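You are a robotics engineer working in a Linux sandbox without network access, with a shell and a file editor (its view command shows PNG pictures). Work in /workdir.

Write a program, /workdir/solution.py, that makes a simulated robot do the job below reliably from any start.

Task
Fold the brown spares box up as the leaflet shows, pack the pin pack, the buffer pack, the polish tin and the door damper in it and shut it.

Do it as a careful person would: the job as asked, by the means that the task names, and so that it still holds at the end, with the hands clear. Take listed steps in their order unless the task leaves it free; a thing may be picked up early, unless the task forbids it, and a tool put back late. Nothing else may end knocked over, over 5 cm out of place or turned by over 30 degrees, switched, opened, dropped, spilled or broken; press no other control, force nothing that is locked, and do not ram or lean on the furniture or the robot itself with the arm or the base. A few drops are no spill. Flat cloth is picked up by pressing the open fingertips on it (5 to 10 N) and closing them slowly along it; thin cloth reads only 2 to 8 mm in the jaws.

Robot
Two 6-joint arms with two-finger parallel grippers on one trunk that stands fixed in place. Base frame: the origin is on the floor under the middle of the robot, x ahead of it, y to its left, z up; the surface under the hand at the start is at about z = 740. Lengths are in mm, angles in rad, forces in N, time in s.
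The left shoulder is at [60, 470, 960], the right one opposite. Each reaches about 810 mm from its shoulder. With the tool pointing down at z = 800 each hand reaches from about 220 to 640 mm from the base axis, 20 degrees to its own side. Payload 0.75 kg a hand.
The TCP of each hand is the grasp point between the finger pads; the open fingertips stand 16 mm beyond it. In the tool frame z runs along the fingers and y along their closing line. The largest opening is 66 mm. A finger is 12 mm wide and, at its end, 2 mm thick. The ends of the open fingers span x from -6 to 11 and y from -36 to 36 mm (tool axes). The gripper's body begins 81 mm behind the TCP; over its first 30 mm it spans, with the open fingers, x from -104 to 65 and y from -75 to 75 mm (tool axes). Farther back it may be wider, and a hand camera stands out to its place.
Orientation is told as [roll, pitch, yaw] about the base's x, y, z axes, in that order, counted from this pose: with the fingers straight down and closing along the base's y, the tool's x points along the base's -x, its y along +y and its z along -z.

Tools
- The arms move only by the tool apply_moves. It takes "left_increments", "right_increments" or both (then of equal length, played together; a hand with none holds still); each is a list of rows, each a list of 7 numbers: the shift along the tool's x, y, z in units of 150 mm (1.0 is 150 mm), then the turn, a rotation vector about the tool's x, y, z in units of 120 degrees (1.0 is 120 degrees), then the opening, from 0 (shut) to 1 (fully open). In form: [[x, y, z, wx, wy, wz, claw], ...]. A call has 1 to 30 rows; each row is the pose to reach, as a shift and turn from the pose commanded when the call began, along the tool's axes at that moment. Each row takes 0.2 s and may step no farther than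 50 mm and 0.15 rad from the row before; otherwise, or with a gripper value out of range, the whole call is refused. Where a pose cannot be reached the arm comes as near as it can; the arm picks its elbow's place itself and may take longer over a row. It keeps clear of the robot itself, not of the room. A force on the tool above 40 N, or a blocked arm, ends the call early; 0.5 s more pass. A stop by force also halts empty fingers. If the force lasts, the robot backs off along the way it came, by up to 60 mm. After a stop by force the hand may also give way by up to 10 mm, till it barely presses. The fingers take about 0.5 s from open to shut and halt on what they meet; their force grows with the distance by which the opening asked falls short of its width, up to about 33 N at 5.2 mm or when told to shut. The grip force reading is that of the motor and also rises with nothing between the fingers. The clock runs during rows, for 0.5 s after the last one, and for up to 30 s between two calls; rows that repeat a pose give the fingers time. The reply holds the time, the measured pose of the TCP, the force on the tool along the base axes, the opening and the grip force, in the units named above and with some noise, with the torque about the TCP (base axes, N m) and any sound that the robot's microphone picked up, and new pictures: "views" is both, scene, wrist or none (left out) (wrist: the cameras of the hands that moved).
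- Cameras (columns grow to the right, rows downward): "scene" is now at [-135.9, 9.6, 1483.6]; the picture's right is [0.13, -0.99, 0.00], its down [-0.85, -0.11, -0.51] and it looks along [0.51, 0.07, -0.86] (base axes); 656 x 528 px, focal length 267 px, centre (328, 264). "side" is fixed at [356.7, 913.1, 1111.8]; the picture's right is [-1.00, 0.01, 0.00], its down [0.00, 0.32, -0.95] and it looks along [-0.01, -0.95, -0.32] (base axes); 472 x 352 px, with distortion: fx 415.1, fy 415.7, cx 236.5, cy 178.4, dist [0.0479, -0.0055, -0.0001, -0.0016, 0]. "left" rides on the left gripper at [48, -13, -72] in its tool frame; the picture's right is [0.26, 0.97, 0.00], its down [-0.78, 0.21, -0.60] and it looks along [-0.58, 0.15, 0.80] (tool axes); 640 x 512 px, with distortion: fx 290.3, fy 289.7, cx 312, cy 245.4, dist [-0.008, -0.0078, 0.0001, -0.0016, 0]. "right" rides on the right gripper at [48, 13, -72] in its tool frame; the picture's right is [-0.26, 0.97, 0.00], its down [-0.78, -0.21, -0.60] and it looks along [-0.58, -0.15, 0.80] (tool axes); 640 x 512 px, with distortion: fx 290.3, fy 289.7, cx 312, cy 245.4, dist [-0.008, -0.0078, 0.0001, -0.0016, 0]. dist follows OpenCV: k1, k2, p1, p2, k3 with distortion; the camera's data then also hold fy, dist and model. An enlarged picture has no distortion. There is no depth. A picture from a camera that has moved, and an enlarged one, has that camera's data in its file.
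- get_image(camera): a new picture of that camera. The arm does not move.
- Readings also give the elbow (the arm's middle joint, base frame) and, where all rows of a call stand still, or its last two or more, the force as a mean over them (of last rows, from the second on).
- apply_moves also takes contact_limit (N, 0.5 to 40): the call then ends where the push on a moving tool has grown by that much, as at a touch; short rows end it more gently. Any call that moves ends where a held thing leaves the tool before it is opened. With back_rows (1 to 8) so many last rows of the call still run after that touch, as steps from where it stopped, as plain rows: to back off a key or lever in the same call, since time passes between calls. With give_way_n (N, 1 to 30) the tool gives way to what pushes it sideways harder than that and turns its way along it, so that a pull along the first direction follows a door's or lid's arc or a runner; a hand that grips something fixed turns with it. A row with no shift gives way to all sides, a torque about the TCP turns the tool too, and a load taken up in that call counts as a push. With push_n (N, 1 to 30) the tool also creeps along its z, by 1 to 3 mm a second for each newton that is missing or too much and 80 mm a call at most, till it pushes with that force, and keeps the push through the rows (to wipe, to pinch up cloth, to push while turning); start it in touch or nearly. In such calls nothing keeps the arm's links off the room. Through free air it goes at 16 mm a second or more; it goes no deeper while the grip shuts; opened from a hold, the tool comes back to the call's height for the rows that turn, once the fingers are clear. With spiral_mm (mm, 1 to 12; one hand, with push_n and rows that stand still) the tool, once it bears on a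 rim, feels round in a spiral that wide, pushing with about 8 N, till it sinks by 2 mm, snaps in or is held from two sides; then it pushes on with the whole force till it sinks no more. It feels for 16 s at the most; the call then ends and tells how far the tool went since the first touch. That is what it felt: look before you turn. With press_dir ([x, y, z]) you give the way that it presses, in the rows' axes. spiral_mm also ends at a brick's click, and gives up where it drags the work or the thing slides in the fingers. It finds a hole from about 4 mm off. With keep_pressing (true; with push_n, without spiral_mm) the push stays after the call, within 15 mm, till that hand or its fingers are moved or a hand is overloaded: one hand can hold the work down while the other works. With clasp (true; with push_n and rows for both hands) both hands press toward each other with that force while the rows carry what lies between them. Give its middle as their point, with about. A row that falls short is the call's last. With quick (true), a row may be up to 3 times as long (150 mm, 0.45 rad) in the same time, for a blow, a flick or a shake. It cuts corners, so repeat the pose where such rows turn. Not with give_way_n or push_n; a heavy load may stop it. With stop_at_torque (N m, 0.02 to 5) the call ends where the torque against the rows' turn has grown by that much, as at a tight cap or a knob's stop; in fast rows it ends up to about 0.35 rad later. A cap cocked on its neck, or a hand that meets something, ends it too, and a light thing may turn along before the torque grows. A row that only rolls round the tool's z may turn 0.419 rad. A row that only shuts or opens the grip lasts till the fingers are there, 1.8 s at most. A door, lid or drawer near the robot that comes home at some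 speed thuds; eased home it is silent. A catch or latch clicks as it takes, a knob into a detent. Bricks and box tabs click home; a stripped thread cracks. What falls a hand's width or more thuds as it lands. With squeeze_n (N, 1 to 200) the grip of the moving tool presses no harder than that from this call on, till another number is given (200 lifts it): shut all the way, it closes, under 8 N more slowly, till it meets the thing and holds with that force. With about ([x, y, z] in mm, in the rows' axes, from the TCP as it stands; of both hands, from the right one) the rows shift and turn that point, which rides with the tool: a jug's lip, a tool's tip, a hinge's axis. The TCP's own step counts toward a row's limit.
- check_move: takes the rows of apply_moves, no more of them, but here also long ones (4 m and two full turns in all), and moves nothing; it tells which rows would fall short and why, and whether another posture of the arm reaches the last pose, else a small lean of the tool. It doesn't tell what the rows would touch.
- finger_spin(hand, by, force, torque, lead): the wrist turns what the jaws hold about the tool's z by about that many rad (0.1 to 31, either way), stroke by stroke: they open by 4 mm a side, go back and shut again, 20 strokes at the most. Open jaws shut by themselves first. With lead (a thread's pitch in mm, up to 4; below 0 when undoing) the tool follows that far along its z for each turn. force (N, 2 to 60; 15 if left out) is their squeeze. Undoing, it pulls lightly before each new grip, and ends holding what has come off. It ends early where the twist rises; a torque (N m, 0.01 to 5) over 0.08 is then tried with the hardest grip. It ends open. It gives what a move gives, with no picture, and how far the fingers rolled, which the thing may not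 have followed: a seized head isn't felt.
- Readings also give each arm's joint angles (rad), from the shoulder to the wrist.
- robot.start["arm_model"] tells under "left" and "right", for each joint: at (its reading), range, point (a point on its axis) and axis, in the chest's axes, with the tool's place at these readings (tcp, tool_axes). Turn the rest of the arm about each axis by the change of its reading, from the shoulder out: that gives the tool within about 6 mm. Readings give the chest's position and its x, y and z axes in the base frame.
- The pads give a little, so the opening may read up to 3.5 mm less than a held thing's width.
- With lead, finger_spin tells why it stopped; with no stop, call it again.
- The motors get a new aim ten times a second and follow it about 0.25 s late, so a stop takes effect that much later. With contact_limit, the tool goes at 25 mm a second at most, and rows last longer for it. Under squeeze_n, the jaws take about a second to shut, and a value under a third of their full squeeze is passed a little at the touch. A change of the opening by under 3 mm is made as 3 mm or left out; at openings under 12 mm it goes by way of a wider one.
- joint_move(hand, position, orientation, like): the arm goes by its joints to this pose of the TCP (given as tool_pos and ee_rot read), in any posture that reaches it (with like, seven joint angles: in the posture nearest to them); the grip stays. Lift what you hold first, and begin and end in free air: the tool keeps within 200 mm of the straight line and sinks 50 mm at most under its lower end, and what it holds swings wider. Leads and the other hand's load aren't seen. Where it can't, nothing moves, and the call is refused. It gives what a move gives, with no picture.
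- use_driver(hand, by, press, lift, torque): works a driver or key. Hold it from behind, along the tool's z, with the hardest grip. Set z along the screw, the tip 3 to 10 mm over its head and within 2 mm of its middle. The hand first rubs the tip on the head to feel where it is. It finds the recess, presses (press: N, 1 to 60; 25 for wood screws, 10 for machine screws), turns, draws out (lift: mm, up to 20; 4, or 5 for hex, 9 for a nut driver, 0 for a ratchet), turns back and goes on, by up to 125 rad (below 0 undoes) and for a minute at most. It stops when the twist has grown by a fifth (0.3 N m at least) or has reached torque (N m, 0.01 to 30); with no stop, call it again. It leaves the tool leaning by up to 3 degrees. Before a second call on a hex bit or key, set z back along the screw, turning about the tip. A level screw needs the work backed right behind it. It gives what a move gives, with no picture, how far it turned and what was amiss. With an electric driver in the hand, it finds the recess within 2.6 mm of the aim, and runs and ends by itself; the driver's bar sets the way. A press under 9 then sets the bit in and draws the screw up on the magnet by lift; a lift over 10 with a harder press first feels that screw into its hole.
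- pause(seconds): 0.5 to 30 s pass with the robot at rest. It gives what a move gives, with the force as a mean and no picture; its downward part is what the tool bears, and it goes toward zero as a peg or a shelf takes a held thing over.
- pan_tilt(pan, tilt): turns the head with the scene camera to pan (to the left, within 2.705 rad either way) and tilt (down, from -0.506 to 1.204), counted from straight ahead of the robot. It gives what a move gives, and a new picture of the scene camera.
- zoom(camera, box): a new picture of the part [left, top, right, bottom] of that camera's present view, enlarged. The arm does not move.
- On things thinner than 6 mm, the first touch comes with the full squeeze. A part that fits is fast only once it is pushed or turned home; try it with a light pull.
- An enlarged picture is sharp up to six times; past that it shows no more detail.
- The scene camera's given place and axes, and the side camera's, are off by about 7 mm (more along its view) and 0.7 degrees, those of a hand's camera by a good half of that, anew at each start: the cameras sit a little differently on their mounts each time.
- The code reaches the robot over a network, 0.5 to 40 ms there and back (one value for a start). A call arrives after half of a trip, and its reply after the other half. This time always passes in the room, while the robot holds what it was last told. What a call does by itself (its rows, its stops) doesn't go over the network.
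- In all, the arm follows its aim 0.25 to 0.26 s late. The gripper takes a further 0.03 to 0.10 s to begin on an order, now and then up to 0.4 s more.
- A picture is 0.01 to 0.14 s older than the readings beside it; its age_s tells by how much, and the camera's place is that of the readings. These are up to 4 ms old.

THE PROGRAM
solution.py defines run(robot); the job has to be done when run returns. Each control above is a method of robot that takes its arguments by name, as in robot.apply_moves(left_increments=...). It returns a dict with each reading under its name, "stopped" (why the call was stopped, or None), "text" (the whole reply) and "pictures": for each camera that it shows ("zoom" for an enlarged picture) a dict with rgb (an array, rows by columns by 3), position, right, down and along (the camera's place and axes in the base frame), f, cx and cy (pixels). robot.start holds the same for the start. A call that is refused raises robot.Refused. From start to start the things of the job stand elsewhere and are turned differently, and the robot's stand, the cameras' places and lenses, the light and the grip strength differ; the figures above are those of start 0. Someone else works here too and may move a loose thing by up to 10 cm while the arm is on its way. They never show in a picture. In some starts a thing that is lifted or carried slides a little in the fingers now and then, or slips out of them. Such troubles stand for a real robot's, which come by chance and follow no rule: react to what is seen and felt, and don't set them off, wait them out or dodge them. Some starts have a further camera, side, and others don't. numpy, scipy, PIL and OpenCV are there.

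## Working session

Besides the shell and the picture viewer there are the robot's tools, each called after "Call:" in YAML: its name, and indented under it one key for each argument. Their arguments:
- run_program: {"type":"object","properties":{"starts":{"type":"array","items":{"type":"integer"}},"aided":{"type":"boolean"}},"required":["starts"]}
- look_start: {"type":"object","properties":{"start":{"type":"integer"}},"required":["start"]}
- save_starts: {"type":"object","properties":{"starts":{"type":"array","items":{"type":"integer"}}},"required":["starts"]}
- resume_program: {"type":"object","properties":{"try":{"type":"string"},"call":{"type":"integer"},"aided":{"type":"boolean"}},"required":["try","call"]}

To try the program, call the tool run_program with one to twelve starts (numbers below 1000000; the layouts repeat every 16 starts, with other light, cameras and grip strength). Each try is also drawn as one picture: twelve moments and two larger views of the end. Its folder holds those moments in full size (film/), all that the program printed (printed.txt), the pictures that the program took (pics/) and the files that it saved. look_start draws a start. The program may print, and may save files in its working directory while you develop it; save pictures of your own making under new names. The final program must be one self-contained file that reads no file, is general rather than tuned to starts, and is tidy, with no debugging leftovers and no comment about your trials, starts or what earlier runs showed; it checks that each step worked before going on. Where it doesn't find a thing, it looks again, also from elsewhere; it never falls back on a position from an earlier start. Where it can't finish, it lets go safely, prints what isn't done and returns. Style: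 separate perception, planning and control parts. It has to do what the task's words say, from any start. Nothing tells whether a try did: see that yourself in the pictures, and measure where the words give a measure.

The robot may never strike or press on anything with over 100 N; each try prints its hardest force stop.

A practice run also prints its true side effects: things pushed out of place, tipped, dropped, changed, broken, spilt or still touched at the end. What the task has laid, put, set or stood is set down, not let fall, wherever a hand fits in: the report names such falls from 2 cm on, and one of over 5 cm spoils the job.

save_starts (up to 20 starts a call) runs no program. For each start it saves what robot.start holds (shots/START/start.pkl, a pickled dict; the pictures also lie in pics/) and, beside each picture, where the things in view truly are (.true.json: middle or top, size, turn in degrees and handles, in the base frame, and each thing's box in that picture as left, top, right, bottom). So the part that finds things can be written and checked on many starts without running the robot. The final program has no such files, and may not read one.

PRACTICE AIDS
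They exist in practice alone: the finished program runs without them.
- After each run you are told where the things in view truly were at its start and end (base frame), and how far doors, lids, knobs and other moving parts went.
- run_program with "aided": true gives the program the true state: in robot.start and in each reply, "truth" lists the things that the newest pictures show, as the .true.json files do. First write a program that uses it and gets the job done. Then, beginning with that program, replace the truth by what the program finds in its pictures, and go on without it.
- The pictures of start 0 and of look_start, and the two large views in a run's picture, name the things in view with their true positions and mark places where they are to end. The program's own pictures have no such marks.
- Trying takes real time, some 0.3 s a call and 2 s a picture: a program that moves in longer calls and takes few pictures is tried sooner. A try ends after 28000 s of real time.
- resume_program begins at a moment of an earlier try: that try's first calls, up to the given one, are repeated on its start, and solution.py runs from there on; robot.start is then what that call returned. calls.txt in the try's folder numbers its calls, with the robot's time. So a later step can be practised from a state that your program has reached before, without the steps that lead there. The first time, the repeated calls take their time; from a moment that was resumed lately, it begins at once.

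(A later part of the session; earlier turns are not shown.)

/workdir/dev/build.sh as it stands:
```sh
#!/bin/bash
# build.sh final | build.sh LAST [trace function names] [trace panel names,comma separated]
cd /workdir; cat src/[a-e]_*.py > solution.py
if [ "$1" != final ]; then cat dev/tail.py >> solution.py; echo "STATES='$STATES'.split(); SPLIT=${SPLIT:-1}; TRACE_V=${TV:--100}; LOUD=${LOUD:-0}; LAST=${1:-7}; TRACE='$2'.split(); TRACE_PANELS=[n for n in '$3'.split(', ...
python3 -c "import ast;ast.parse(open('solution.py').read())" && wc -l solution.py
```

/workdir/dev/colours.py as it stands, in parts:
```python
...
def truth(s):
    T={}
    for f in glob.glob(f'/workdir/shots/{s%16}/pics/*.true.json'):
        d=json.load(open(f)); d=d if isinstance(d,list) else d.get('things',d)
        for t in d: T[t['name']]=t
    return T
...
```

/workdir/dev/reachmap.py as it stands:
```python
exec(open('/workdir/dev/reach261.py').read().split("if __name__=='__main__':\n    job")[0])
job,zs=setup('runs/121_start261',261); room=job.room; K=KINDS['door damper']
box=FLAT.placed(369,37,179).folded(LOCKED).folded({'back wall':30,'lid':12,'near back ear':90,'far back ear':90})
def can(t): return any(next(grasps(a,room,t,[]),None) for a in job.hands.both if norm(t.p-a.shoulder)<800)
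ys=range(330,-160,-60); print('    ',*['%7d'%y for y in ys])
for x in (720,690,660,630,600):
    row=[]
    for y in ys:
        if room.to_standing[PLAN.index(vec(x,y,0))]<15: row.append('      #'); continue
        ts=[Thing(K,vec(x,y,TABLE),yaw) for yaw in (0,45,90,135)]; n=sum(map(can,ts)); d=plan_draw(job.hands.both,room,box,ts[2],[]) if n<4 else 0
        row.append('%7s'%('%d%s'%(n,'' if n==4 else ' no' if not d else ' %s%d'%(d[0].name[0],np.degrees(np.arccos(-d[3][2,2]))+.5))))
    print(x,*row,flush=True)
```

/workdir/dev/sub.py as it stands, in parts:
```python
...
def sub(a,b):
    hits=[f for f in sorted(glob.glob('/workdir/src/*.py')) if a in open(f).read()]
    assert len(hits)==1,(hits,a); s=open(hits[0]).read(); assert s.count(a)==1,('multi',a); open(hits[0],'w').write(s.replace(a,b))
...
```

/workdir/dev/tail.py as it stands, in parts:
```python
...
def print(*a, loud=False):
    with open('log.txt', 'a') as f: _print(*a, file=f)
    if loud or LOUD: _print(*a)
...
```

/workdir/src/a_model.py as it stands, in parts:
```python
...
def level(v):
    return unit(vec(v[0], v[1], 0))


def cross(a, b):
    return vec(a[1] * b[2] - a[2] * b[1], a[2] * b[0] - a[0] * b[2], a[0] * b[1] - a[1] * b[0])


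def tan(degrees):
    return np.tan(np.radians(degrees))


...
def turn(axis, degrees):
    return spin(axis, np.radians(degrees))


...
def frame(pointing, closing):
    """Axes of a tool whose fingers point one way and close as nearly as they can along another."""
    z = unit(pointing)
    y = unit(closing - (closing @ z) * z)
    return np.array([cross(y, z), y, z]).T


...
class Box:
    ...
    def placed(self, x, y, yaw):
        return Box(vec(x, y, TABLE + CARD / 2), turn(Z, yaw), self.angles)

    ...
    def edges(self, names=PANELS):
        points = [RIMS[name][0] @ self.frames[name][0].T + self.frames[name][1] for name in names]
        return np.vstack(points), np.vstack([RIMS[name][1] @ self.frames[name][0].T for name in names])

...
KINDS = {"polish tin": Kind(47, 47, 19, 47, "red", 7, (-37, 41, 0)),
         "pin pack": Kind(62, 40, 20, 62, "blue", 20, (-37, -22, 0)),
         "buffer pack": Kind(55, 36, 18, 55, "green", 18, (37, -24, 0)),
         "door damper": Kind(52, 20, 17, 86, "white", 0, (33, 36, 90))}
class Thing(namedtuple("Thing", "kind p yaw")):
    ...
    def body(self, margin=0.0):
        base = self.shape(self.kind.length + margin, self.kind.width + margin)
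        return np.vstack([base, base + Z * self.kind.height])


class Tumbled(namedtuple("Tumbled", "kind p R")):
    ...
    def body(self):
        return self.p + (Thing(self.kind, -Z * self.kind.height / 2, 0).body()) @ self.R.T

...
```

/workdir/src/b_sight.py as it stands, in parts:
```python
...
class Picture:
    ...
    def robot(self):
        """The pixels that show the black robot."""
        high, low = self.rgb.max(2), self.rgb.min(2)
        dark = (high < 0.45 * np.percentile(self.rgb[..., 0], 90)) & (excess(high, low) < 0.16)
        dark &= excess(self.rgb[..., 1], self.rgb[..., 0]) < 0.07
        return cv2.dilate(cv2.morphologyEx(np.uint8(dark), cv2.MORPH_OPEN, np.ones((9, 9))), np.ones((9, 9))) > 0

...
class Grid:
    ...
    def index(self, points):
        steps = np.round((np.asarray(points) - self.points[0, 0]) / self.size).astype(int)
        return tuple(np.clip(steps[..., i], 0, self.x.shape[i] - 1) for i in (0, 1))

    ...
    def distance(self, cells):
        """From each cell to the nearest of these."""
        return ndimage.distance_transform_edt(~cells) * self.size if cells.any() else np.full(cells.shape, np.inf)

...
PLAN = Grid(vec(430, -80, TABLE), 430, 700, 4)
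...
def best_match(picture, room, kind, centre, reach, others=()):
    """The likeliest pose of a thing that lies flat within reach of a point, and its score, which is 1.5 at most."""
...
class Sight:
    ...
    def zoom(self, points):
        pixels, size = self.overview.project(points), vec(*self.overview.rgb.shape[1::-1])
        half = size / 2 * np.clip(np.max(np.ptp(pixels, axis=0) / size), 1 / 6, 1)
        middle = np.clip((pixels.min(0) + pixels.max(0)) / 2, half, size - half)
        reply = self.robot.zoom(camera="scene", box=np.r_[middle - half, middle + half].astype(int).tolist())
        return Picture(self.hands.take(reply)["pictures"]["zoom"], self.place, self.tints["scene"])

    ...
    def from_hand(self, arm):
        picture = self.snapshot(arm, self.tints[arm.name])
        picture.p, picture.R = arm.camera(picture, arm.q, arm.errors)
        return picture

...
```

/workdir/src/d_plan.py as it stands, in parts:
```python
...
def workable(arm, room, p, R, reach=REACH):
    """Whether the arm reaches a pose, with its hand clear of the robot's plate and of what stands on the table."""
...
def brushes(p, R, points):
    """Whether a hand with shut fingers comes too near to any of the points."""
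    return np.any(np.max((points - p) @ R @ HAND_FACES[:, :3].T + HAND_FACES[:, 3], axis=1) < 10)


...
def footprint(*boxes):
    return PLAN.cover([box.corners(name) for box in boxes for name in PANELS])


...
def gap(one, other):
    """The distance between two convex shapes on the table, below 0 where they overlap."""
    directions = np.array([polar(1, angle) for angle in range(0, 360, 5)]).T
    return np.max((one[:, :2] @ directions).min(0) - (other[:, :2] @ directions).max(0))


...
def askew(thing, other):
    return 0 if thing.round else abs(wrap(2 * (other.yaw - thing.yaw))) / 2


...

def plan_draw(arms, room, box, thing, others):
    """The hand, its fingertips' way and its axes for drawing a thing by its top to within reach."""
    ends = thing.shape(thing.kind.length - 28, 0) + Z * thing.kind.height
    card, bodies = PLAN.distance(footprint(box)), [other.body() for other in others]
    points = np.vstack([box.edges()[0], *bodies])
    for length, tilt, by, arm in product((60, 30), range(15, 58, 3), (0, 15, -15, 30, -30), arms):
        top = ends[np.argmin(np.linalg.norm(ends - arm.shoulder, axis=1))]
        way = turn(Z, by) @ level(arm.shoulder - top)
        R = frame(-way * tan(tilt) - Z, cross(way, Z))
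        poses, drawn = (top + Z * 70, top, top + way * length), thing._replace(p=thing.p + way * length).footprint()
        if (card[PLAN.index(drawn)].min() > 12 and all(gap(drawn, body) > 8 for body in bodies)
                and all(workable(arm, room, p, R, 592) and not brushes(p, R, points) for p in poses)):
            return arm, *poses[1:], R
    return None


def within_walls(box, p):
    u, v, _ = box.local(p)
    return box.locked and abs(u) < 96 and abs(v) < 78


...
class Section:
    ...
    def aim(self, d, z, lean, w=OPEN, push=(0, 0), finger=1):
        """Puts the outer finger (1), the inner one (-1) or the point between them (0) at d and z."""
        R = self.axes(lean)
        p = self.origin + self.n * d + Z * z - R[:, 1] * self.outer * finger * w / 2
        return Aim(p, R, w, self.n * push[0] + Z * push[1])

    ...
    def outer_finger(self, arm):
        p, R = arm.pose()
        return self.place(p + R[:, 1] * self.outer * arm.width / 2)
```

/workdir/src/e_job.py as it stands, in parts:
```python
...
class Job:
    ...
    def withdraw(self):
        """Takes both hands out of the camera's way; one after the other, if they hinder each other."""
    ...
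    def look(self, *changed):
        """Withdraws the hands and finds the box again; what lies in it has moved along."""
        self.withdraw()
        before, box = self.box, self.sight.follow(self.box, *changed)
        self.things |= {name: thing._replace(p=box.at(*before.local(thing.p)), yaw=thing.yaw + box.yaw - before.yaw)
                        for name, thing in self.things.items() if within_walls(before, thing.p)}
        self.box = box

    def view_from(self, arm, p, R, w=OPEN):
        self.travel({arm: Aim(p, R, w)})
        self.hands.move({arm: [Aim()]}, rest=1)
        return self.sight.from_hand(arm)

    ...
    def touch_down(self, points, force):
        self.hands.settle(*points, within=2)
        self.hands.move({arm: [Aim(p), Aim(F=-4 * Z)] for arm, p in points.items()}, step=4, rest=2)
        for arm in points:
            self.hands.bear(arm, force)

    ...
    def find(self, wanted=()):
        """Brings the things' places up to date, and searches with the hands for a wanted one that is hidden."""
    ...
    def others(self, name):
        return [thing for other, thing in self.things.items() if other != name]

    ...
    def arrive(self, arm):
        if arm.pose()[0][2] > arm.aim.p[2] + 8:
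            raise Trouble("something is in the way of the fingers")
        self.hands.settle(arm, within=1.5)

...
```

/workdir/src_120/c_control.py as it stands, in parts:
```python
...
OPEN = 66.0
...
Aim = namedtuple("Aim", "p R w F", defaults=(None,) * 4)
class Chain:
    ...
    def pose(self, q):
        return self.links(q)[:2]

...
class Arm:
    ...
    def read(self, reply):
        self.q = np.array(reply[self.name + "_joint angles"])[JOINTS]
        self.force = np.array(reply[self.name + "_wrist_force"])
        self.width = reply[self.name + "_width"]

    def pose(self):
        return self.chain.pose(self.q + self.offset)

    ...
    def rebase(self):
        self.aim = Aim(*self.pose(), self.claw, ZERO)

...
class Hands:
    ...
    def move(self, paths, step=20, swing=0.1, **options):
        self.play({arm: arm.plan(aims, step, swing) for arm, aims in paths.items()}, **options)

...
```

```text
truly, at the start (base frame, mm): brown spares box middle [400.0, -226.0, 741.0], turned -175.0 degrees; pin pack middle [499.0, 120.0, 750.0], turned -170.0 degrees; brown spares box inside top [400.0, -228.0, 743.0], turned -175.0 degrees; buffer pack middle [404.0, 95.0, 749.0], turned 66.0 degrees; polish tin middle [538.0, 20.0, 749.0], turned 140.0 degrees; door damper middle [277.0, 32.0, 748.0], turned -40.0 degrees; brown spares box back wall middle [409.0, -333.0, 741.0], turned to -0.0 degrees (shut 90.0, open 0.0); brown spares box right side middle [278.0, -237.0, 741.0], turned to 0.0 degrees (shut 90.0, open 0.0); brown spares box right back ear middle [287.0, -343.0, 741.0], turned to 0.0 degrees (shut 90.0, open 0.0); brown spares box front wall middle [391.0, -120.0, 741.0], turned to -0.0 degrees (shut 90.0, open 0.0); brown spares box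 left side middle [521.0, -216.0, 741.0], turned to 0.0 degrees (shut 90.0, open 0.0); brown spares box left back ear middle [530.0, -323.0, 741.0], turned to 0.0 degrees (shut 90.0, open 0.0); brown spares box wall top middle [388.0, -91.0, 741.0], turned to -0.0 degrees (shut 90.0, open 0.0); brown spares box right front ear middle [269.0, -130.0, 741.0], turned to -0.0 degrees (shut 90.0, open 0.0); brown spares box lid middle [417.0, -435.0, 741.0], turned to 0.0 degrees (shut 90.0, open 0.0); brown spares box inner wall middle [386.0, -63.0, 741.0], turned to -0.0 degrees (shut 90.0, open 0.0)
truly, at the end (base frame, mm): brown spares box middle [384.0, 51.0, 741.0], turned 180.0 degrees; pin pack middle [421.0, 74.0, 753.0], turned 89.0 degrees; brown spares box inside top [384.0, 50.0, 743.0], turned 180.0 degrees; buffer pack middle [348.0, 76.0, 752.0], turned 89.0 degrees; polish tin middle [423.0, 9.0, 752.0], turned 100.0 degrees; door damper middle [361.0, 10.0, 751.0], turned -2.0 degrees; brown spares box wall top middle [384.0, 130.0, 793.0], turned to 83.1 degrees (shut 90.0, open 0.0); brown spares box right front ear middle [317.0, 130.0, 767.0], turned to 89.6 degrees (shut 90.0, open 0.0); brown spares box front wall middle [384.0, 133.0, 767.0], turned to 89.5 degrees (shut 90.0, open 0.0); brown spares box inner wall middle [384.0, 126.0, 768.0], turned to 96.0 degrees (shut 90.0, open 0.0); brown spares box lid flap middle [384.0, 122.0, 766.0], turned to 85.6 degrees (shut 90.0, open 0.0); leaflet middle [691.0, -297.0, 873.0], turned -85.0 degrees; brown spares box left front ear middle [451.0, 130.0, 767.0], turned to 89.6 degrees (shut 90.0, open 0.0)
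truly, parts that move: brown spares box back wall turns from 90 (shut) to 0 (open) degrees: -0 at the start, -0 to 90.6 on the way, 87.7 at the end; brown spares box right side turns from 90 (shut) to 0 (open) degrees: 0 at the start, 0 to 155.8 on the way, 89.9 at the end; brown spares box right back ear turns from 90 (shut) to 0 (open) degrees: 0 at the start, -62 to 157 on the way, 89.5 at the end; brown spares box front wall turns from 90 (shut) to 0 (open) degrees: -0 at the start, -0 to 90.5 on the way, 89.5 at the end; brown spares box left side turns from 90 (shut) to 0 (open) degrees: 0 at the start, 0 to 153.9 on the way, 89.9 at the end; brown spares box left back ear turns from 90 (shut) to 0 (open) degrees: 0 at the start, -55.2 to 159.7 on the way, 89.8 at the end; brown spares box wall top turns from 90 (shut) to 0 (open) degrees: -0 at the start, -0.1 to 98.1 on the way, 83.1 at the end; brown spares box right front ear turns from 90 (shut) to 0 (open) degrees: -0 at the start, -62 to 148.7 on the way, 89.6 at the end
   #110 TROUBLE stopped in row 4 (left hand): the held thing left the tool; the commanded pose is now the  @ convey:1666 _crease:2290
   #129 inspect buffer pack [332.6 213.1 749. ] L [-0.7  0.7  0. ] T [0. 0. 1.] flat | truth None None None
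END call 768 t 1322

start 272: the program ran to its end; ended at 1384 s after 820 calls; force stops 0; side effects: none; picture: runs/122_start272/film.png
truly, at the start (base frame, mm): brown spares box middle [424.0, -42.0, 741.0], turned -151.0 degrees; pin pack middle [620.0, 323.0, 750.0], turned -163.0 degrees; brown spares box inside top [425.0, -44.0, 743.0], turned -151.0 degrees; buffer pack middle [471.0, 300.0, 749.0], turned -161.0 degrees; polish tin middle [359.0, 349.0, 749.0], turned -180.0 degrees; door damper middle [298.0, 216.0, 748.0], turned -108.0 degrees; brown spares box right front ear middle [265.0, -7.0, 741.0], turned to -0.0 degrees (shut 90.0, open 0.0); brown spares box right side middle [317.0, -101.0, 741.0], turned to 0.0 degrees (shut 90.0, open 0.0); brown spares box front wall middle [373.0, 52.0, 741.0], turned to -0.0 degrees (shut 90.0, open 0.0); brown spares box wall top middle [359.0, 77.0, 741.0], turned to -0.0 degrees (shut 90.0, open 0.0); brown spares box inner wall middle [345.0, 102.0, 741.0], turned to -0.0 degrees (shut 90.0, open 0.0); brown spares box right back ear middle [368.0, -195.0, 741.0], turned to 0.0 degrees (shut 90.0, open 0.0); brown spares box back wall middle [476.0, -136.0, 741.0], turned to -0.0 degrees (shut 90.0, open 0.0); brown spares box left front ear middle [480.0, 111.0, 741.0], turned to -0.0 degrees (shut 90.0, open 0.0); brown spares box left side middle [531.0, 16.0, 741.0], turned to 0.0 degrees (shut 90.0, open 0.0); brown spares box right lid wing middle [428.0, -282.0, 741.0], turned to 0.0 degrees (shut 90.0, open 0.0)
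truly, at the end (base frame, mm): brown spares box middle [386.0, 50.0, 741.0], turned -180.0 degrees; pin pack middle [422.0, 74.0, 753.0], turned -90.0 degrees; brown spares box inside top [386.0, 49.0, 743.0], turned -180.0 degrees; buffer pack middle [348.0, 73.0, 752.0], turned -90.0 degrees; polish tin middle [423.0, 3.0, 752.0], turned 104.0 degrees; door damper middle [345.0, 11.0, 751.0], turned -180.0 degrees; brown spares box wall top middle [385.0, 129.0, 793.0], turned to 82.5 degrees (shut 90.0, open 0.0); brown spares box front wall middle [385.0, 132.0, 767.0], turned to 89.5 degrees (shut 90.0, open 0.0); brown spares box right front ear middle [318.0, 128.0, 767.0], turned to 89.6 degrees (shut 90.0, open 0.0); brown spares box inner wall middle [385.0, 125.0, 768.0], turned to 96.6 degrees (shut 90.0, open 0.0); brown spares box lid flap middle [385.0, 121.0, 765.0], turned to 85.1 degrees (shut 90.0, open 0.0); brown spares box left front ear middle [452.0, 129.0, 767.0], turned to 89.6 degrees (shut 90.0, open 0.0)
truly, parts that move: brown spares box right front ear turns from 90 (shut) to 0 (open) degrees: -0 at the start, -68.3 to 150.6 on the way, 89.6 at the end; brown spares box right side turns from 90 (shut) to 0 (open) degrees: 0 at the start, 0 to 157.7 on the way, 90.1 at the end; brown spares box front wall turns from 90 (shut) to 0 (open) degrees: -0 at the start, -0 to 90.5 on the way, 89.5 at the end; brown spares box wall top turns from 90 (shut) to 0 (open) degrees: -0 at the start, -0.1 to 98.2 on the way, 82.5 at the end; brown spares box inner wall turns from 90 (shut) to 0 (open) degrees: -0 at the start, -1.5 to 109.3 on the way, 96.6 at the end; brown spares box right back ear turns from 90 (shut) to 0 (open) degrees: 0 at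 the start, -68.3 to 158.2 on the way, 89.5 at the end; brown spares box back wall turns from 90 (shut) to 0 (open) degrees: -0 at the start, -0.2 to 90.6 on the way, 87.7 at the end; brown spares box left front ear turns from 90 (shut) to 0 (open) degrees: -0 at the start, -69.4 to 146.5 on the way, 89.6 at the end
   #547 TROUBLE stopped in row 20 (left hand): the held thing left the tool; the commanded pose is now the @ convey:1665 _crease:2290
   #566 inspect buffer pack [323.6 170.5 749. ] L [-0.  1.  0.] T [0. 0. 1.] flat | truth None None None
END call 820 t 1384

start 273: the program ran to its end; ended at 1338 s after 796 calls; force stops 0; side effects: none; picture: runs/122_start273/film.png
truly, at the start (base frame, mm): brown spares box middle [428.0, -180.0, 741.0], turned 144.0 degrees; pin pack middle [264.0, 53.0, 750.0], turned 93.0 degrees; brown spares box inside top [427.0, -182.0, 743.0], turned 144.0 degrees; buffer pack middle [455.0, 206.0, 749.0], turned -80.0 degrees; polish tin middle [558.0, 123.0, 749.0], turned 39.0 degrees; door damper middle [317.0, 166.0, 748.0], turned -116.0 degrees; brown spares box right side middle [330.0, -108.0, 741.0], turned to 0.0 degrees (shut 90.0, open 0.0); brown spares box back wall middle [365.0, -267.0, 741.0], turned to -0.0 degrees (shut 90.0, open 0.0); brown spares box right back ear middle [267.0, -195.0, 741.0], turned to 0.0 degrees (shut 90.0, open 0.0); brown spares box front wall middle [492.0, -94.0, 741.0], turned to -0.0 degrees (shut 90.0, open 0.0); brown spares box right front ear middle [393.0, -22.0, 741.0], turned to -0.0 degrees (shut 90.0, open 0.0); brown spares box wall top middle [509.0, -70.0, 741.0], turned to -0.0 degrees (shut 90.0, open 0.0); brown spares box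 left side middle [527.0, -252.0, 741.0], turned to 0.0 degrees (shut 90.0, open 0.0); brown spares box inner wall middle [525.0, -47.0, 741.0], turned to -0.0 degrees (shut 90.0, open 0.0); brown spares box left back ear middle [464.0, -339.0, 741.0], turned to 0.0 degrees (shut 90.0, open 0.0); brown spares box left front ear middle [590.0, -165.0, 741.0], turned to -0.0 degrees (shut 90.0, open 0.0)
truly, at the end (base frame, mm): brown spares box middle [377.0, 53.0, 741.0], turned -180.0 degrees; pin pack middle [416.0, 75.0, 753.0], turned 90.0 degrees; brown spares box inside top [377.0, 52.0, 743.0], turned -180.0 degrees; buffer pack middle [340.0, 78.0, 752.0], turned -89.0 degrees; polish tin middle [414.0, 9.0, 752.0], turned -7.0 degrees; door damper middle [353.0, 16.0, 751.0], turned -1.0 degrees; brown spares box wall top middle [377.0, 132.0, 793.0], turned to 81.0 degrees (shut 90.0, open 0.0); brown spares box front wall middle [377.0, 135.0, 767.0], turned to 89.5 degrees (shut 90.0, open 0.0); brown spares box right front ear middle [309.0, 132.0, 767.0], turned to 89.6 degrees (shut 90.0, open 0.0); brown spares box inner wall middle [377.0, 128.0, 768.0], turned to 98.1 degrees (shut 90.0, open 0.0); brown spares box lid flap middle [377.0, 124.0, 766.0], turned to 85.5 degrees (shut 90.0, open 0.0); brown spares box left front ear middle [444.0, 132.0, 767.0], turned to 89.6 degrees (shut 90.0, open 0.0)
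truly, parts that move: brown spares box right side turns from 90 (shut) to 0 (open) degrees: 0 at the start, 0 to 156 on the way, 90 at the end; brown spares box back wall turns from 90 (shut) to 0 (open) degrees: -0 at the start, -0.3 to 90.5 on the way, 87.7 at the end; brown spares box right back ear turns from 90 (shut) to 0 (open) degrees: 0 at the start, -62.5 to 158.1 on the way, 89.5 at the end; brown spares box front wall turns from 90 (shut) to 0 (open) degrees: -0 at the start, -0 to 90.6 on the way, 89.5 at the end; brown spares box right front ear turns from 90 (shut) to 0 (open) degrees: -0 at the start, -62.5 to 147.5 on the way, 89.6 at the end; brown spares box wall top turns from 90 (shut) to 0 (open) degrees: -0 at the start, -0.1 to 97.6 on the way, 81 at the end; brown spares box left side turns from 90 (shut) to 0 (open) degrees: 0 at the start, 0 to 157.1 on the way, 90.1 at the end; brown spares box inner wall turns from 90 (shut) to 0 (open) degrees: -0 at the start, -1.5 to 109.8 on the way, 98.1 at the end
END call 796 t 1338
```

```bash
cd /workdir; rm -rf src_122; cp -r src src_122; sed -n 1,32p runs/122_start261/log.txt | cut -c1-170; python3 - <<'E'
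import glob,os
calls=[l.split() for l in open('/workdir/runs/121_start261/calls.txt')]
z=[c for c in calls if c[3]=='zoom']; pics=sorted(glob.glob('/workdir/runs/121_start261/pics/*_zoom.png'))
m={os.path.basename(p)[:3]:c[0] for p,c in zip(pics,z)}; print(len(z),len(pics),m['303'],m['320'])
print(*['%s@%s:%s'%(c[0],c[1],c[3][:5]) for c in calls[int(m['303'])-2:int(m['320'])+2]])
E
```

```text
STEP 0 find the blank and the things call 0 t 0
   edge 238.0 depth [858, 690, 674, 658] (415,-166,198)
STEP 1 fold the sides up call 63 t 107
   mark 64 far
   #65 carry l buffer pack (429,111)->(430,216) tilt 0 roll 0
   #83 drag (416,-166,198)->(350,-65)
   #100 drag (357,-78,184)->(350,-65)
      crease far side 121@7 138@7 144@7
   #148 see (355,-70,180) fs 94 ffe -38 fbe -39
   mark 149 near
   #150 drag (355,-70,180)->(404,-65)
      crease near side 117@7 138@7 149@7
   #203 see (404,-68,180) ns 94 nfe -37 nbe -38 fs 94 ffe -38 fbe -39
STEP 2 fold the ears in call 204 t 341
   mark 205 near back
   #225 see (406,-68,180) ns 94 nfe -37 nbe 93 fs 94 ffe -38 fbe -39
   mark 226 near front
   #248 see (406,-66,180) ns 94 nbe 93 fs 94 ffe -38 fbe -39
   mark 249 far back
   #268 see (405,-68,180) ns 94 nbe 93 fs 94 ffe -38 fbe 91
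   mark 269 far front
   #289 see (405,-68,180) ns 94 nbe 93 fs 94 ffe 93 fbe 91
   truth 
STEP 3 roll the front wall in call 290 t 488
   #323 see (409,-64,180) IW 6 ns 94 nbe 93 fs 94 ffe 93 fbe 91
   #354 see (410,-59,180) FW 40 IW 10 ns 94 nbe 93 fs 94 ffe 93 fbe 91
   mark 355
   #379 heard: click, click
   #391 see (411,-57,180) nbe 93 fbe 91
   truth 
STEP 4 fold the back wall up call 392 t 693
   #417 see (413,-57,180) BW 31 li 12 nbe 93 fbe 91
93 93 264 279
263@440.6:zoom 264@441.1:zoom 265@445.8:apply 266@445.8:zoom 267@447.2:apply 268@448.8:apply 269@449.8:pause 270@451.5:apply 271@457.2:apply 272@459.3:apply 273@463.8:pause 274@466.3:apply 275@468.2:apply 276@469.0:apply 277@472.9:apply 278@473.0:zoom 279@473.4:zoom 280@478.3:apply 281@478.3:zoom
```

```bash
cd /workdir && cat > solution.py <<'E'
def run(robot):
    s = robot.start
    print(s['time'], s['left_tool_pos'], s['left_ee_rot'], s['left_wrist_force'], s['left_width'], s['right_tool_pos'], s['right_wrist_force'])
    r = robot.get_image(camera='left')
    r = robot.zoom(camera='scene', box=[270, 140, 390, 240])
    print([(t['name'], t['centre']) for t in r['truth'] if 'damper' in t['name']])
E
```

```text
(no output)
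```

Call:
resume_program:
  try: "121_start261"
  call: 270
  aided: true

```text
start 261: the program ran to its end; ended at 452 s after 2 calls; force stops 0; side effects: spares box left side is still touched; picture: runs/123_start261/film.png
truly, at the start (base frame, mm): brown spares box middle [416.0, -169.0, 741.0], turned -162.0 degrees; pin pack middle [567.0, 215.0, 750.0], turned -64.0 degrees; brown spares box inside top [416.0, -171.0, 743.0], turned -162.0 degrees; buffer pack middle [430.0, 109.0, 749.0], turned -111.0 degrees; polish tin middle [561.0, 129.0, 749.0], turned -4.0 degrees; door damper middle [598.0, 33.0, 748.0], turned -105.0 degrees; brown spares box front wall middle [383.0, -67.0, 741.0], turned to -0.0 degrees (shut 90.0, open 0.0); brown spares box right front ear middle [267.0, -104.0, 741.0], turned to -0.0 degrees (shut 90.0, open 0.0); brown spares box wall top middle [374.0, -39.0, 741.0], turned to -0.0 degrees (shut 90.0, open 0.0); brown spares box inner wall middle [366.0, -12.0, 741.0], turned to -0.0 degrees (shut 90.0, open 0.0); brown spares box right side middle [299.0, -206.0, 741.0], turned to 0.0 degrees (shut 90.0, open 0.0); brown spares box left front ear middle [499.0, -30.0, 741.0], turned to -0.0 degrees (shut 90.0, open 0.0); brown spares box left side middle [532.0, -132.0, 741.0], turned to 0.0 degrees (shut 90.0, open 0.0); brown spares box back wall middle [448.0, -271.0, 741.0], turned to -0.0 degrees (shut 90.0, open 0.0); brown spares box right back ear middle [332.0, -308.0, 741.0], turned to 0.0 degrees (shut 90.0, open 0.0); brown spares box left back ear middle [564.0, -234.0, 741.0], turned to 0.0 degrees (shut 90.0, open 0.0)
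truly, at the end (base frame, mm): brown spares box middle [403.0, -76.0, 744.0], turned 178.0 degrees; pin pack middle [567.0, 215.0, 750.0], turned -64.0 degrees; brown spares box inside top [403.0, -77.0, 745.0], turned 178.0 degrees; buffer pack middle [431.0, 213.0, 749.0], turned -35.0 degrees; polish tin middle [561.0, 129.0, 749.0], turned -4.0 degrees; door damper middle [657.0, 35.0, 748.0], turned -108.0 degrees; brown spares box left side middle [500.0, -79.0, 771.0], turned to 89.1 degrees (shut 90.0, open 0.0); brown spares box left back ear middle [469.0, -155.0, 770.0], turned to 92.2 degrees (shut 90.0, open 0.0); brown spares box left front ear middle [517.0, 25.0, 771.0], turned to -28.9 degrees (shut 90.0, open 0.0); brown spares box back wall middle [400.0, -183.0, 743.0], turned to 0.2 degrees (shut 90.0, open 0.0); brown spares box wall top middle [407.0, 60.0, 744.0], turned to -0.1 degrees (shut 90.0, open 0.0); brown spares box front wall middle [407.0, 31.0, 744.0], turned to 0.2 degrees (shut 90.0, open 0.0); brown spares box inner wall middle [408.0, 89.0, 745.0], turned to 0.1 degrees (shut 90.0, open 0.0); brown spares box right back ear middle [333.0, -152.0, 768.0], turned to 90.7 degrees (shut 90.0, open 0.0); brown spares box left lid wing middle [509.0, -291.0, 745.0], turned to 0.1 degrees (shut 90.0, open 0.0); brown spares box lid middle [397.0, -285.0, 743.0], turned to 0.1 degrees (shut 90.0, open 0.0)
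truly, parts that move: brown spares box front wall turns from 90 (shut) to 0 (open) degrees: -0 at the start, -0 to 0.4 on the way, 0.2 at the end; brown spares box right front ear turns from 90 (shut) to 0 (open) degrees: -0 at the start, -62.4 to 149.6 on the way, 86.9 at the end; brown spares box wall top turns from 90 (shut) to 0 (open) degrees: -0 at the start, -0.1 to -0 on the way, -0.1 at the end; brown spares box inner wall turns from 90 (shut) to 0 (open) degrees: -0 at the start, -0 to 0.1 on the way, 0.1 at the end; brown spares box right side turns from 90 (shut) to 0 (open) degrees: 0 at the start, 0 to 155.9 on the way, 90.3 at the end; brown spares box left front ear turns from 90 (shut) to 0 (open) degrees: -0 at the start, -71.1 to -0 on the way, -28.9 at the end; brown spares box left side turns from 90 (shut) to 0 (open) degrees: 0 at the start, 0 to 158.7 on the way, 89.1 at the end; brown spares box back wall turns from 90 (shut) to 0 (open) degrees: -0 at the start, -0.9 to 0.2 on the way, 0.2 at the end
451.5 [559.0, 38.1, 782.0] [-0.033, 0.539, 1.536] [2.6, -1.0, 1.7] 4.0 [502.0, -125.5, 785.4] [3.7, 2.0, -2.6]
[('door damper', [657.0, 35.0, 748.0])]
```

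```bash
cd /workdir && dev/build.sh final && ls state | grep "^261" | tr '\n' ' '; grep -n "STEP\|carry" runs/122_start261/log.txt | cut -c1-120
```

```text
2183 solution.py
261_1014.1.pkl 261_106.6.pkl 261_107.6.pkl 261_1086.5.pkl 261_1163.7.pkl 261_1164.7.pkl 261_249.1.pkl 261_341.0.pkl 261_342.0.pkl 261_378.6.pkl 261_417.1.pkl 261_452.1.pkl 261_488.4.pkl 261_630.1.pkl 261_693.2.pkl 261_750.5.pkl 261_938.1.pkl 261_939.1.pkl 1:STEP 0 find the blank and the things call 0 t 0
3:STEP 1 fold the sides up call 63 t 107
5:   #65 carry l buffer pack (429,111)->(430,216) tilt 0 roll 0
14:STEP 2 fold the ears in call 204 t 341
24:STEP 3 roll the front wall in call 290 t 488
31:STEP 4 fold the back wall up call 392 t 693
33:STEP 5 pack the things call 418 t 750
35:   #434 carry l polish tin (557,132)->(403,-2) tilt 6 roll 0
36:   #461 carry l door damper (596,44)->(486,288) tilt 30 roll 23
37:   #484 carry l door damper (483,283)->(333,3) tilt 0 roll 0
38:   #514 carry l pin pack (564,218)->(403,60) tilt 0 roll 0
39:   #540 carry l buffer pack (431,215)->(329,63) tilt 0 roll 0
40:STEP 6 fold the flap and the wings in call 560 t 938
52:STEP 7 shut the lid call 683 t 1164
```

```bash
cd /workdir && cat > dev/hook_261.py <<'E'
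job.hands.adrift = True
for a in job.hands.both: a.sent = a.q; a.claw = min(OPEN, a.width); a.rebase()
job.box = job.box.placed(369, 37, 179); job.look({"back wall": 60, "lid": 40})
E
LOUD=1 STATES="261_750.5" HOOK="$(cat dev/hook_261.py)" dev/build.sh 5
```

```text
2316 solution.py
```

Call:
resume_program:
  try: "121_start261"
  call: 452

```text
start 261: the program ran to its end; ended at 1147 s after 165 calls; force stops 1, the hardest at 40 N; side effects: none; picture: runs/124_start261/film.png
truly, at the start (base frame, mm): brown spares box middle [416.0, -169.0, 741.0], turned -162.0 degrees; pin pack middle [567.0, 215.0, 750.0], turned -64.0 degrees; brown spares box inside top [416.0, -171.0, 743.0], turned -162.0 degrees; buffer pack middle [430.0, 109.0, 749.0], turned -111.0 degrees; polish tin middle [561.0, 129.0, 749.0], turned -4.0 degrees; door damper middle [598.0, 33.0, 748.0], turned -105.0 degrees; brown spares box front wall middle [383.0, -67.0, 741.0], turned to -0.0 degrees (shut 90.0, open 0.0); brown spares box right front ear middle [267.0, -104.0, 741.0], turned to -0.0 degrees (shut 90.0, open 0.0); brown spares box wall top middle [374.0, -39.0, 741.0], turned to -0.0 degrees (shut 90.0, open 0.0); brown spares box inner wall middle [366.0, -12.0, 741.0], turned to -0.0 degrees (shut 90.0, open 0.0); brown spares box right side middle [299.0, -206.0, 741.0], turned to 0.0 degrees (shut 90.0, open 0.0); brown spares box left front ear middle [499.0, -30.0, 741.0], turned to -0.0 degrees (shut 90.0, open 0.0); brown spares box left side middle [532.0, -132.0, 741.0], turned to 0.0 degrees (shut 90.0, open 0.0); brown spares box back wall middle [448.0, -271.0, 741.0], turned to -0.0 degrees (shut 90.0, open 0.0); brown spares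 box right back ear middle [332.0, -308.0, 741.0], turned to 0.0 degrees (shut 90.0, open 0.0); brown spares box left back ear middle [564.0, -234.0, 741.0], turned to 0.0 degrees (shut 90.0, open 0.0)
truly, at the end (base frame, mm): brown spares box middle [370.0, 36.0, 741.0], turned 179.0 degrees; pin pack middle [406.0, 60.0, 753.0], turned -91.0 degrees; brown spares box inside top [370.0, 34.0, 743.0], turned 179.0 degrees; buffer pack middle [330.0, 63.0, 752.0], turned -89.0 degrees; polish tin middle [406.0, -6.0, 752.0], turned -64.0 degrees; door damper middle [666.0, 29.0, 748.0], turned -126.0 degrees; brown spares box lid flap middle [366.0, -219.0, 884.0], turned to 1.4 degrees (shut 90.0, open 0.0); brown spares box lid middle [367.0, -147.0, 818.0], turned to 11.5 degrees (shut 90.0, open 0.0); brown spares box right lid wing middle [255.0, -148.0, 820.0], turned to 0.1 degrees (shut 90.0, open 0.0); brown spares box left lid wing middle [479.0, -151.0, 820.0], turned to 0.1 degrees (shut 90.0, open 0.0); brown spares box wall top middle [371.0, 114.0, 793.0], turned to 83.8 degrees (shut 90.0, open 0.0); brown spares box front wall middle [371.0, 118.0, 767.0], turned to 89.5 degrees (shut 90.0, open 0.0); brown spares box right front ear middle [304.0, 115.0, 767.0], turned to 89.6 degrees (shut 90.0, open 0.0); brown spares box inner wall middle [371.0, 111.0, 768.0], turned to 95.3 degrees (shut 90.0, open 0.0); brown spares box left front ear middle [438.0, 113.0, 767.0], turned to 89.6 degrees (shut 90.0, open 0.0)
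truly, parts that move: brown spares box front wall turns from 90 (shut) to 0 (open) degrees: -0 at the start, -0 to 90.5 on the way, 89.5 at the end; brown spares box right front ear turns from 90 (shut) to 0 (open) degrees: -0 at the start, -0 to 90.1 on the way, 89.6 at the end; brown spares box wall top turns from 90 (shut) to 0 (open) degrees: -0 at the start, -0.1 to 97.6 on the way, 83.8 at the end; brown spares box inner wall turns from 90 (shut) to 0 (open) degrees: -0 at the start, -1.5 to 109.3 on the way, 95.3 at the end; brown spares box right side turns from 90 (shut) to 0 (open) degrees: 0 at the start, 0 to 90.3 on the way, 90 at the end; brown spares box left front ear turns from 90 (shut) to 0 (open) degrees: -0 at the start, -28.9 to 146.9 on the way, 89.6 at the end; brown spares box left side turns from 90 (shut) to 0 (open) degrees: 0 at the start, 0 to 90 on the way, 90 at the end; brown spares box back wall turns from 90 (shut) to 0 (open) degrees: -0 at the start, -0.1 to 82.8 on the way, 30.3 at the end
   #422 see (366,40,180) BW 29 li 13 nbe 93 fbe 91
STEP 5 pack the things call 422 t 781
   #437 slid left [657.9  61.3 757. ] [608.4  95.2 757. ] tilt 45 tip [601.4  98.1 745.6] F [ 6.9 -4.5 -1.2]
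   #448 slid left [659.1  62.9 757. ] [609.4  96.6 757. ] tilt 45 tip [602.4 100.6 745.3] F [ 6.9 -4.8 -1.5]
   #460 slid left [656.4  64.2 757. ] [606.8  97.9 757. ] tilt 45 tip [602.2 101.3 744.8] F [ 8.1 -5.5  0.2]
   #473 slid left [660.7  60.9 757. ] [611.1  94.7 757. ] tilt 48 tip [607.7 100.7 745.8] F [ 5.4 -3.2 -0.8]
   #484 slid left [665.7  58.9 757. ] [616.1  92.6 757. ] tilt 51 tip [608.4  93.7 745.5] F [ 4.7 -5.1 -1.2]
   #496 slid left [666.7  58.9 757. ] [617.   92.6 757. ] tilt 54 tip [617.9  91.6 746.8] F [ 9.  -6.   2.7]
   #502 TROUBLE the door damper is out of reach @ set_aside:1617
   #506 TROUBLE the door damper is out of reach @ set_aside:1617
   #510 TROUBLE the door damper is out of reach @ set_aside:1617
   #514 carry l pin pack (562,220)->(403,62) tilt 0 roll 0
   #540 carry l buffer pack (426,217)->(330,63) tilt 0 roll 0
   #563 TROUBLE the door damper is out of reach @ set_aside:1617
   #567 TROUBLE the door damper is out of reach @ set_aside:1617
   #571 TROUBLE the door damper is out of reach @ set_aside:1617
   #575 TROUBLE the door damper is out of reach @ set_aside:1617
   #579 TROUBLE the door damper is out of reach @ set_aside:1617
FAILED 5 the door damper is out of reach
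```

```bash
cd /workdir; cat > dev/hook_draw.py <<'E'
exec(open('/workdir/dev/hook_261.py').read(), globals(), locals())
def experiment(job):
    job.find(KINDS); H = job.hands; n = 'door damper'; thing = job.things[n]; others = job.others(n)
    def tr():
        job.sight.zoom([thing.p]); t = SPY.truth[n]; return t['centre'], t['yaw'], t.get('tilt')
    print('head', thing.p, thing.yaw, 'truth', *tr())
    arm, top, end, R = plan_draw(H.both, job.room, job.box, thing, others); way = end - top
    print('plan', top, end, np.degrees(np.arccos(-R[2, 2])))
    for back, up in ((60, 0), (40, 25), (20, 25)):
        pic = job.view_from(arm, top - R[:, 2] * back + Z * up, R, OPEN); seen, score = best_match(pic, job.room, thing.kind, thing.p, (60, 60), others)
        print('hand', back, up, seen.p, seen.yaw, '%.2f' % score, 'tip', arm.pose()[0])
    top = thing.p + Z * thing.kind.height
    H.move({arm: [Aim(top + Z * 14, R, 0)]}); job.arrive(arm); print('above', arm.pose()[0], arm.force, arm.q[1]); job.sight.from_hand(arm); print(*tr())
    job.touch_down({arm: top}, 7); print('down', arm.pose()[0], arm.force, arm.q[1], arm.sent[1]); job.sight.from_hand(arm); print(*tr())
    for k in range(3):
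        H.move({arm: [Aim(arm.aim.p + way / 3, F=7 * (level(way) / 2 - Z))]}, step=5, rest=1); print('drag', arm.pose()[0], arm.force, *tr()); job.sight.from_hand(arm)
    job.withdraw(); print(*tr())
experiment(job)
E
LOUD=1 STATES="261_750.5" HOOK="$(cat dev/hook_draw.py)" dev/build.sh 4
```

```text
2331 solution.py
```

Call:
resume_program:
  try: "121_start261"
  call: 452
  aided: true

```text
start 261: the program ran to its end; ended at 808 s after 39 calls; force stops 0; side effects: none; picture: runs/125_start261/film.png
truly, at the start (base frame, mm): brown spares box middle [416.0, -169.0, 741.0], turned -162.0 degrees; pin pack middle [567.0, 215.0, 750.0], turned -64.0 degrees; brown spares box inside top [416.0, -171.0, 743.0], turned -162.0 degrees; buffer pack middle [430.0, 109.0, 749.0], turned -111.0 degrees; polish tin middle [561.0, 129.0, 749.0], turned -4.0 degrees; door damper middle [598.0, 33.0, 748.0], turned -105.0 degrees; brown spares box front wall middle [383.0, -67.0, 741.0], turned to -0.0 degrees (shut 90.0, open 0.0); brown spares box right front ear middle [267.0, -104.0, 741.0], turned to -0.0 degrees (shut 90.0, open 0.0); brown spares box wall top middle [374.0, -39.0, 741.0], turned to -0.0 degrees (shut 90.0, open 0.0); brown spares box inner wall middle [366.0, -12.0, 741.0], turned to -0.0 degrees (shut 90.0, open 0.0); brown spares box right side middle [299.0, -206.0, 741.0], turned to 0.0 degrees (shut 90.0, open 0.0); brown spares box left front ear middle [499.0, -30.0, 741.0], turned to -0.0 degrees (shut 90.0, open 0.0); brown spares box left side middle [532.0, -132.0, 741.0], turned to 0.0 degrees (shut 90.0, open 0.0); brown spares box back wall middle [448.0, -271.0, 741.0], turned to -0.0 degrees (shut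 90.0, open 0.0); brown spares box right back ear middle [332.0, -308.0, 741.0], turned to 0.0 degrees (shut 90.0, open 0.0); brown spares box left back ear middle [564.0, -234.0, 741.0], turned to 0.0 degrees (shut 90.0, open 0.0)
truly, at the end (base frame, mm): brown spares box middle [369.0, 37.0, 741.0], turned 179.0 degrees; pin pack middle [567.0, 215.0, 750.0], turned -64.0 degrees; brown spares box inside top [369.0, 35.0, 743.0], turned 179.0 degrees; buffer pack middle [431.0, 213.0, 749.0], turned -35.0 degrees; polish tin middle [405.0, -5.0, 752.0], turned -64.0 degrees; door damper middle [652.0, 34.0, 750.0], turned -110.0 degrees; brown spares box lid flap middle [365.0, -218.0, 884.0], turned to 1.4 degrees (shut 90.0, open 0.0); brown spares box lid middle [366.0, -146.0, 818.0], turned to 11.5 degrees (shut 90.0, open 0.0); brown spares box right lid wing middle [255.0, -147.0, 821.0], turned to 0.1 degrees (shut 90.0, open 0.0); brown spares box left lid wing middle [478.0, -150.0, 821.0], turned to 0.1 degrees (shut 90.0, open 0.0); brown spares box wall top middle [370.0, 115.0, 793.0], turned to 83.8 degrees (shut 90.0, open 0.0); brown spares box front wall middle [370.0, 119.0, 767.0], turned to 89.5 degrees (shut 90.0, open 0.0); brown spares box inner wall middle [370.0, 112.0, 768.0], turned to 95.3 degrees (shut 90.0, open 0.0)
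truly, parts that move: brown spares box front wall turns from 90 (shut) to 0 (open) degrees: -0 at the start, -0 to 89.5 on the way, 89.5 at the end; brown spares box right front ear turns from 90 (shut) to 0 (open) degrees: -0 at the start, -0 to -0 on the way, -0 at the end; brown spares box wall top turns from 90 (shut) to 0 (open) degrees: -0 at the start, -0 to 83.8 on the way, 83.8 at the end; brown spares box inner wall turns from 90 (shut) to 0 (open) degrees: -0 at the start, -0 to 95.3 on the way, 95.3 at the end; brown spares box right side turns from 90 (shut) to 0 (open) degrees: 0 at the start, 0 to 0 on the way, 0 at the end; brown spares box left front ear turns from 90 (shut) to 0 (open) degrees: -0 at the start, -0 to -0 on the way, -0 at the end; brown spares box left side turns from 90 (shut) to 0 (open) degrees: 0 at the start, 0 to 90 on the way, 90 at the end; brown spares box back wall turns from 90 (shut) to 0 (open) degrees: -0 at the start, -0 to 30.4 on the way, 30.4 at the end
   #422 see (366,40,180) err(-2,3,1) BW 29 li 13 nbe 93 fbe 91
head [654.  50. 740.] 71 truth [657.0, 35.0, 748.0] -108.0 0
plan [657.9  61.3 757. ] [608.4  95.2 757. ] 45.00000000000001
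hand 60 0 [655.  49. 740.] 71 1.05 tip [623.6  84.6 799.8]
hand 40 25 [656.  48. 740.] 71 1.04 tip [633.9  76.7 813.5]
hand 20 25 [655.  49. 740.] 71 1.07 tip [644.5  69.3 792.7]
above [653.9  49.4 770.3] [-6.1  6.2  1.9] 1.136
[657.0, 35.0, 748.0] -108.0 0
down [657.4  49.6 761. ] [-3.5  2.5  9.5] 1.162 1.174467395438395
[658.0, 30.0, 748.0] -107.0 0
drag [635.7  64.  744.8] [ 8.8 -5.8 -0.5] [652.0, 34.0, 750.0] -110.0 90
drag [619.1  75.9 744.8] [ 6.9 -6.7 -1.2] [652.0, 34.0, 750.0] -110.0 90
drag [602.4  88.8 745.1] [ 6.5 -5.8 -1.6] [652.0, 34.0, 750.0] -110.0 90
[652.0, 34.0, 750.0] -110.0 90
END call 453 t 808 FW 90 top 84 IW 95 li 12 | pol(-38,45,12) pin(-200,-174,9) buf(-64,-172,8) doo(-285,6,10 T90)
```

```bash
cd /workdir && ls runs/125_start261/pics | grep -E "left.png" | tr '\n' ' '; python3 - <<'E'
import glob,cv2,numpy as np
fs=sorted(glob.glob('/workdir/runs/125_start261/pics/*_left.png'))[-6:-2]
cv2.imwrite('/tmp/d.png',np.hstack([cv2.imread(f)[60:380,170:470] for f in fs]))
E
```

```text
516_left.png 519_left.png 522_left.png 525_left.png 528_left.png 532_left.png 535_left.png 538_left.png 
```

View /tmp/d.png

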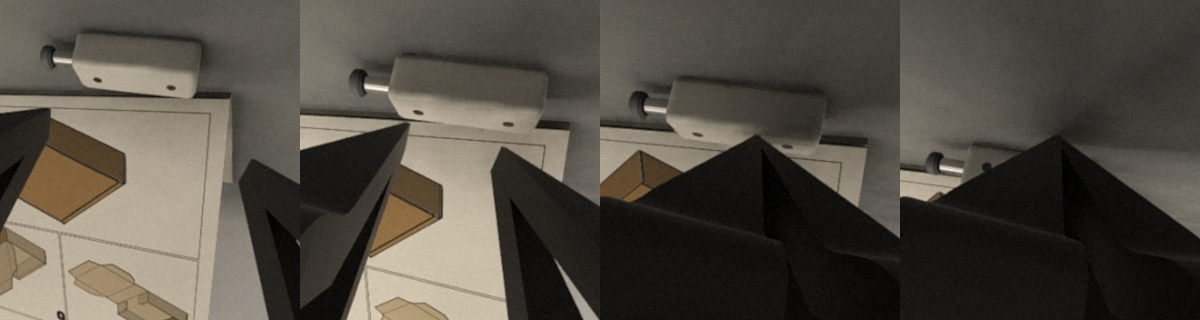

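```bash
cd /workdir && grep -n "arctan2" src/*.py | cut -c1-160; sed -n 34,62p src/a_model.py
```

```text
src/a_model.py:158:        self.yaw = np.degrees(np.arctan2(R[1, 0], R[0, 0]))
src/a_model.py:270:        return Thing(self.kind, vec(*self.p[:2], TABLE), np.degrees(np.arctan2(self.R[1, 0], self.R[0, 0])))
src/d_plan.py:180:        awkward = abs(wrap(held.yaw - np.degrees(np.arctan2(*(thing.p - arm.shoulder)[1::-1]))))
src/d_plan.py:213:        yield Thing(thing.kind, p, np.degrees(np.arctan2(*(p - arm.shoulder)[1::-1])))
src/e_job.py:426:            now = np.degrees(np.arctan2(*cut.outer_finger(arm)[::-1])) % 360 + 1
def vec(*values):
    return np.array(values, float)


def norm(v):
    return float(np.linalg.norm(v))


def unit(v):
    return np.asarray(v, float) / norm(v)


def level(v):
    return unit(vec(v[0], v[1], 0))


def cross(a, b):
    return vec(a[1] * b[2] - a[2] * b[1], a[2] * b[0] - a[0] * b[2], a[0] * b[1] - a[1] * b[0])


def tan(degrees):
    return np.tan(np.radians(degrees))


def polar(radius, degrees):
    return radius * vec(np.cos(np.radians(degrees)), np.sin(np.radians(degrees)))


def wrap(degrees):
```

```bash
cd /workdir && grep -n "\bheading\b\|\bbearing\b" src/*.py | cut -c1-120; PYTHONPATH=dev python3 - <<'E'
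from sub import *
sub('''def wrap(degrees):''','''def bearing(v):
    return np.degrees(np.arctan2(v[1], v[0]))


def wrap(degrees):''')
sub("self.yaw = np.degrees(np.arctan2(R[1, 0], R[0, 0]))","self.yaw = bearing(R[:, 0])")
sub("np.degrees(np.arctan2(self.R[1, 0], self.R[0, 0]))","bearing(self.R[:, 0])")
sub("np.degrees(np.arctan2(*(thing.p - arm.shoulder)[1::-1]))","bearing(thing.p - arm.shoulder)")
sub("np.degrees(np.arctan2(*(p - arm.shoulder)[1::-1]))","bearing(p - arm.shoulder)")
sub("np.degrees(np.arctan2(*cut.outer_finger(arm)[::-1]))","bearing(cut.outer_finger(arm))")
s=open('/workdir/src/d_plan.py').read(); a=s.index('def plan_draw('); b=s.index('def within_walls(')
s=s[:a]+'''def plan_draw(arms, room, box, thing, others):
    """The hand, its way and its axes for drawing a thing to within reach; lengthwise, so that it does not roll."""
    top, bodies = thing.p + Z * thing.kind.height, [other.body() for other in others]
    free = np.minimum(PLAN.distance(footprint(box)), room.to_standing + 10)
    points = np.vstack([box.edges()[0], *bodies])
    for length, tilt, by, arm in product((60, 30), range(15, 58, 3), (0, 20, -20, 40, -40, 60, -60), arms):
        inward = level(arm.shoulder - top)
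        way, R = turn(Z, by) @ inward * length, frame(-inward * tan(tilt) - Z, cross(inward, Z))
        drawn = thing._replace(p=thing.p + way).footprint()
        if askew(thing, thing._replace(yaw=bearing(way))) > 35 or free[PLAN.index(drawn)].min() < 12:
            continue
        if (all(gap(drawn, body) > 8 for body in bodies)
                and all(workable(arm, room, p, R, 592) and not brushes(p, R, points)
                        for p in (top + Z * 70, top, top + way))):
            return arm, top, top + way, R
    return None


'''+s[b:]
open('/workdir/src/d_plan.py','w').write(s)
E
python3 dev/reachmap.py; LOUD=1 STATES="261_750.5" HOOK="$(cat dev/hook_261.py)" dev/build.sh 5
```

```text
src/a_model.py:238:    """One of the things to be packed, with the point under its middle and the heading of its long si
src/d_plan.py:57:        heading = level(toward * (1 - share) + level(outward) * share)
src/d_plan.py:58:        R = frame(heading * tan(tilt) - Z, cross(Z, heading) if across is None else across)
src/d_plan.py:177:    """The ways to take a thing, the best first: its heading in the hand, the pitch and the roll."""
src/d_plan.py:300:    u0, v0, heading = thing.kind.place
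src/d_plan.py:301:    options = [(u0, v0, heading), *product(range(-42, 43, 14), range(-34, 43, 15), (0, 90))]
         330     270     210     150      90      30     -30     -90    -150
720       4       4       4   0 l54    0 no       #       #       #       #
690       4       4       4       4    0 no       #       #       #       #
660       4       4       4       4       4    0 no    0 no       4       4
630       4       4       4       4       4       4       4       4       4
600       4       4       4       4       4       4       4       4       4
2322 solution.py
```

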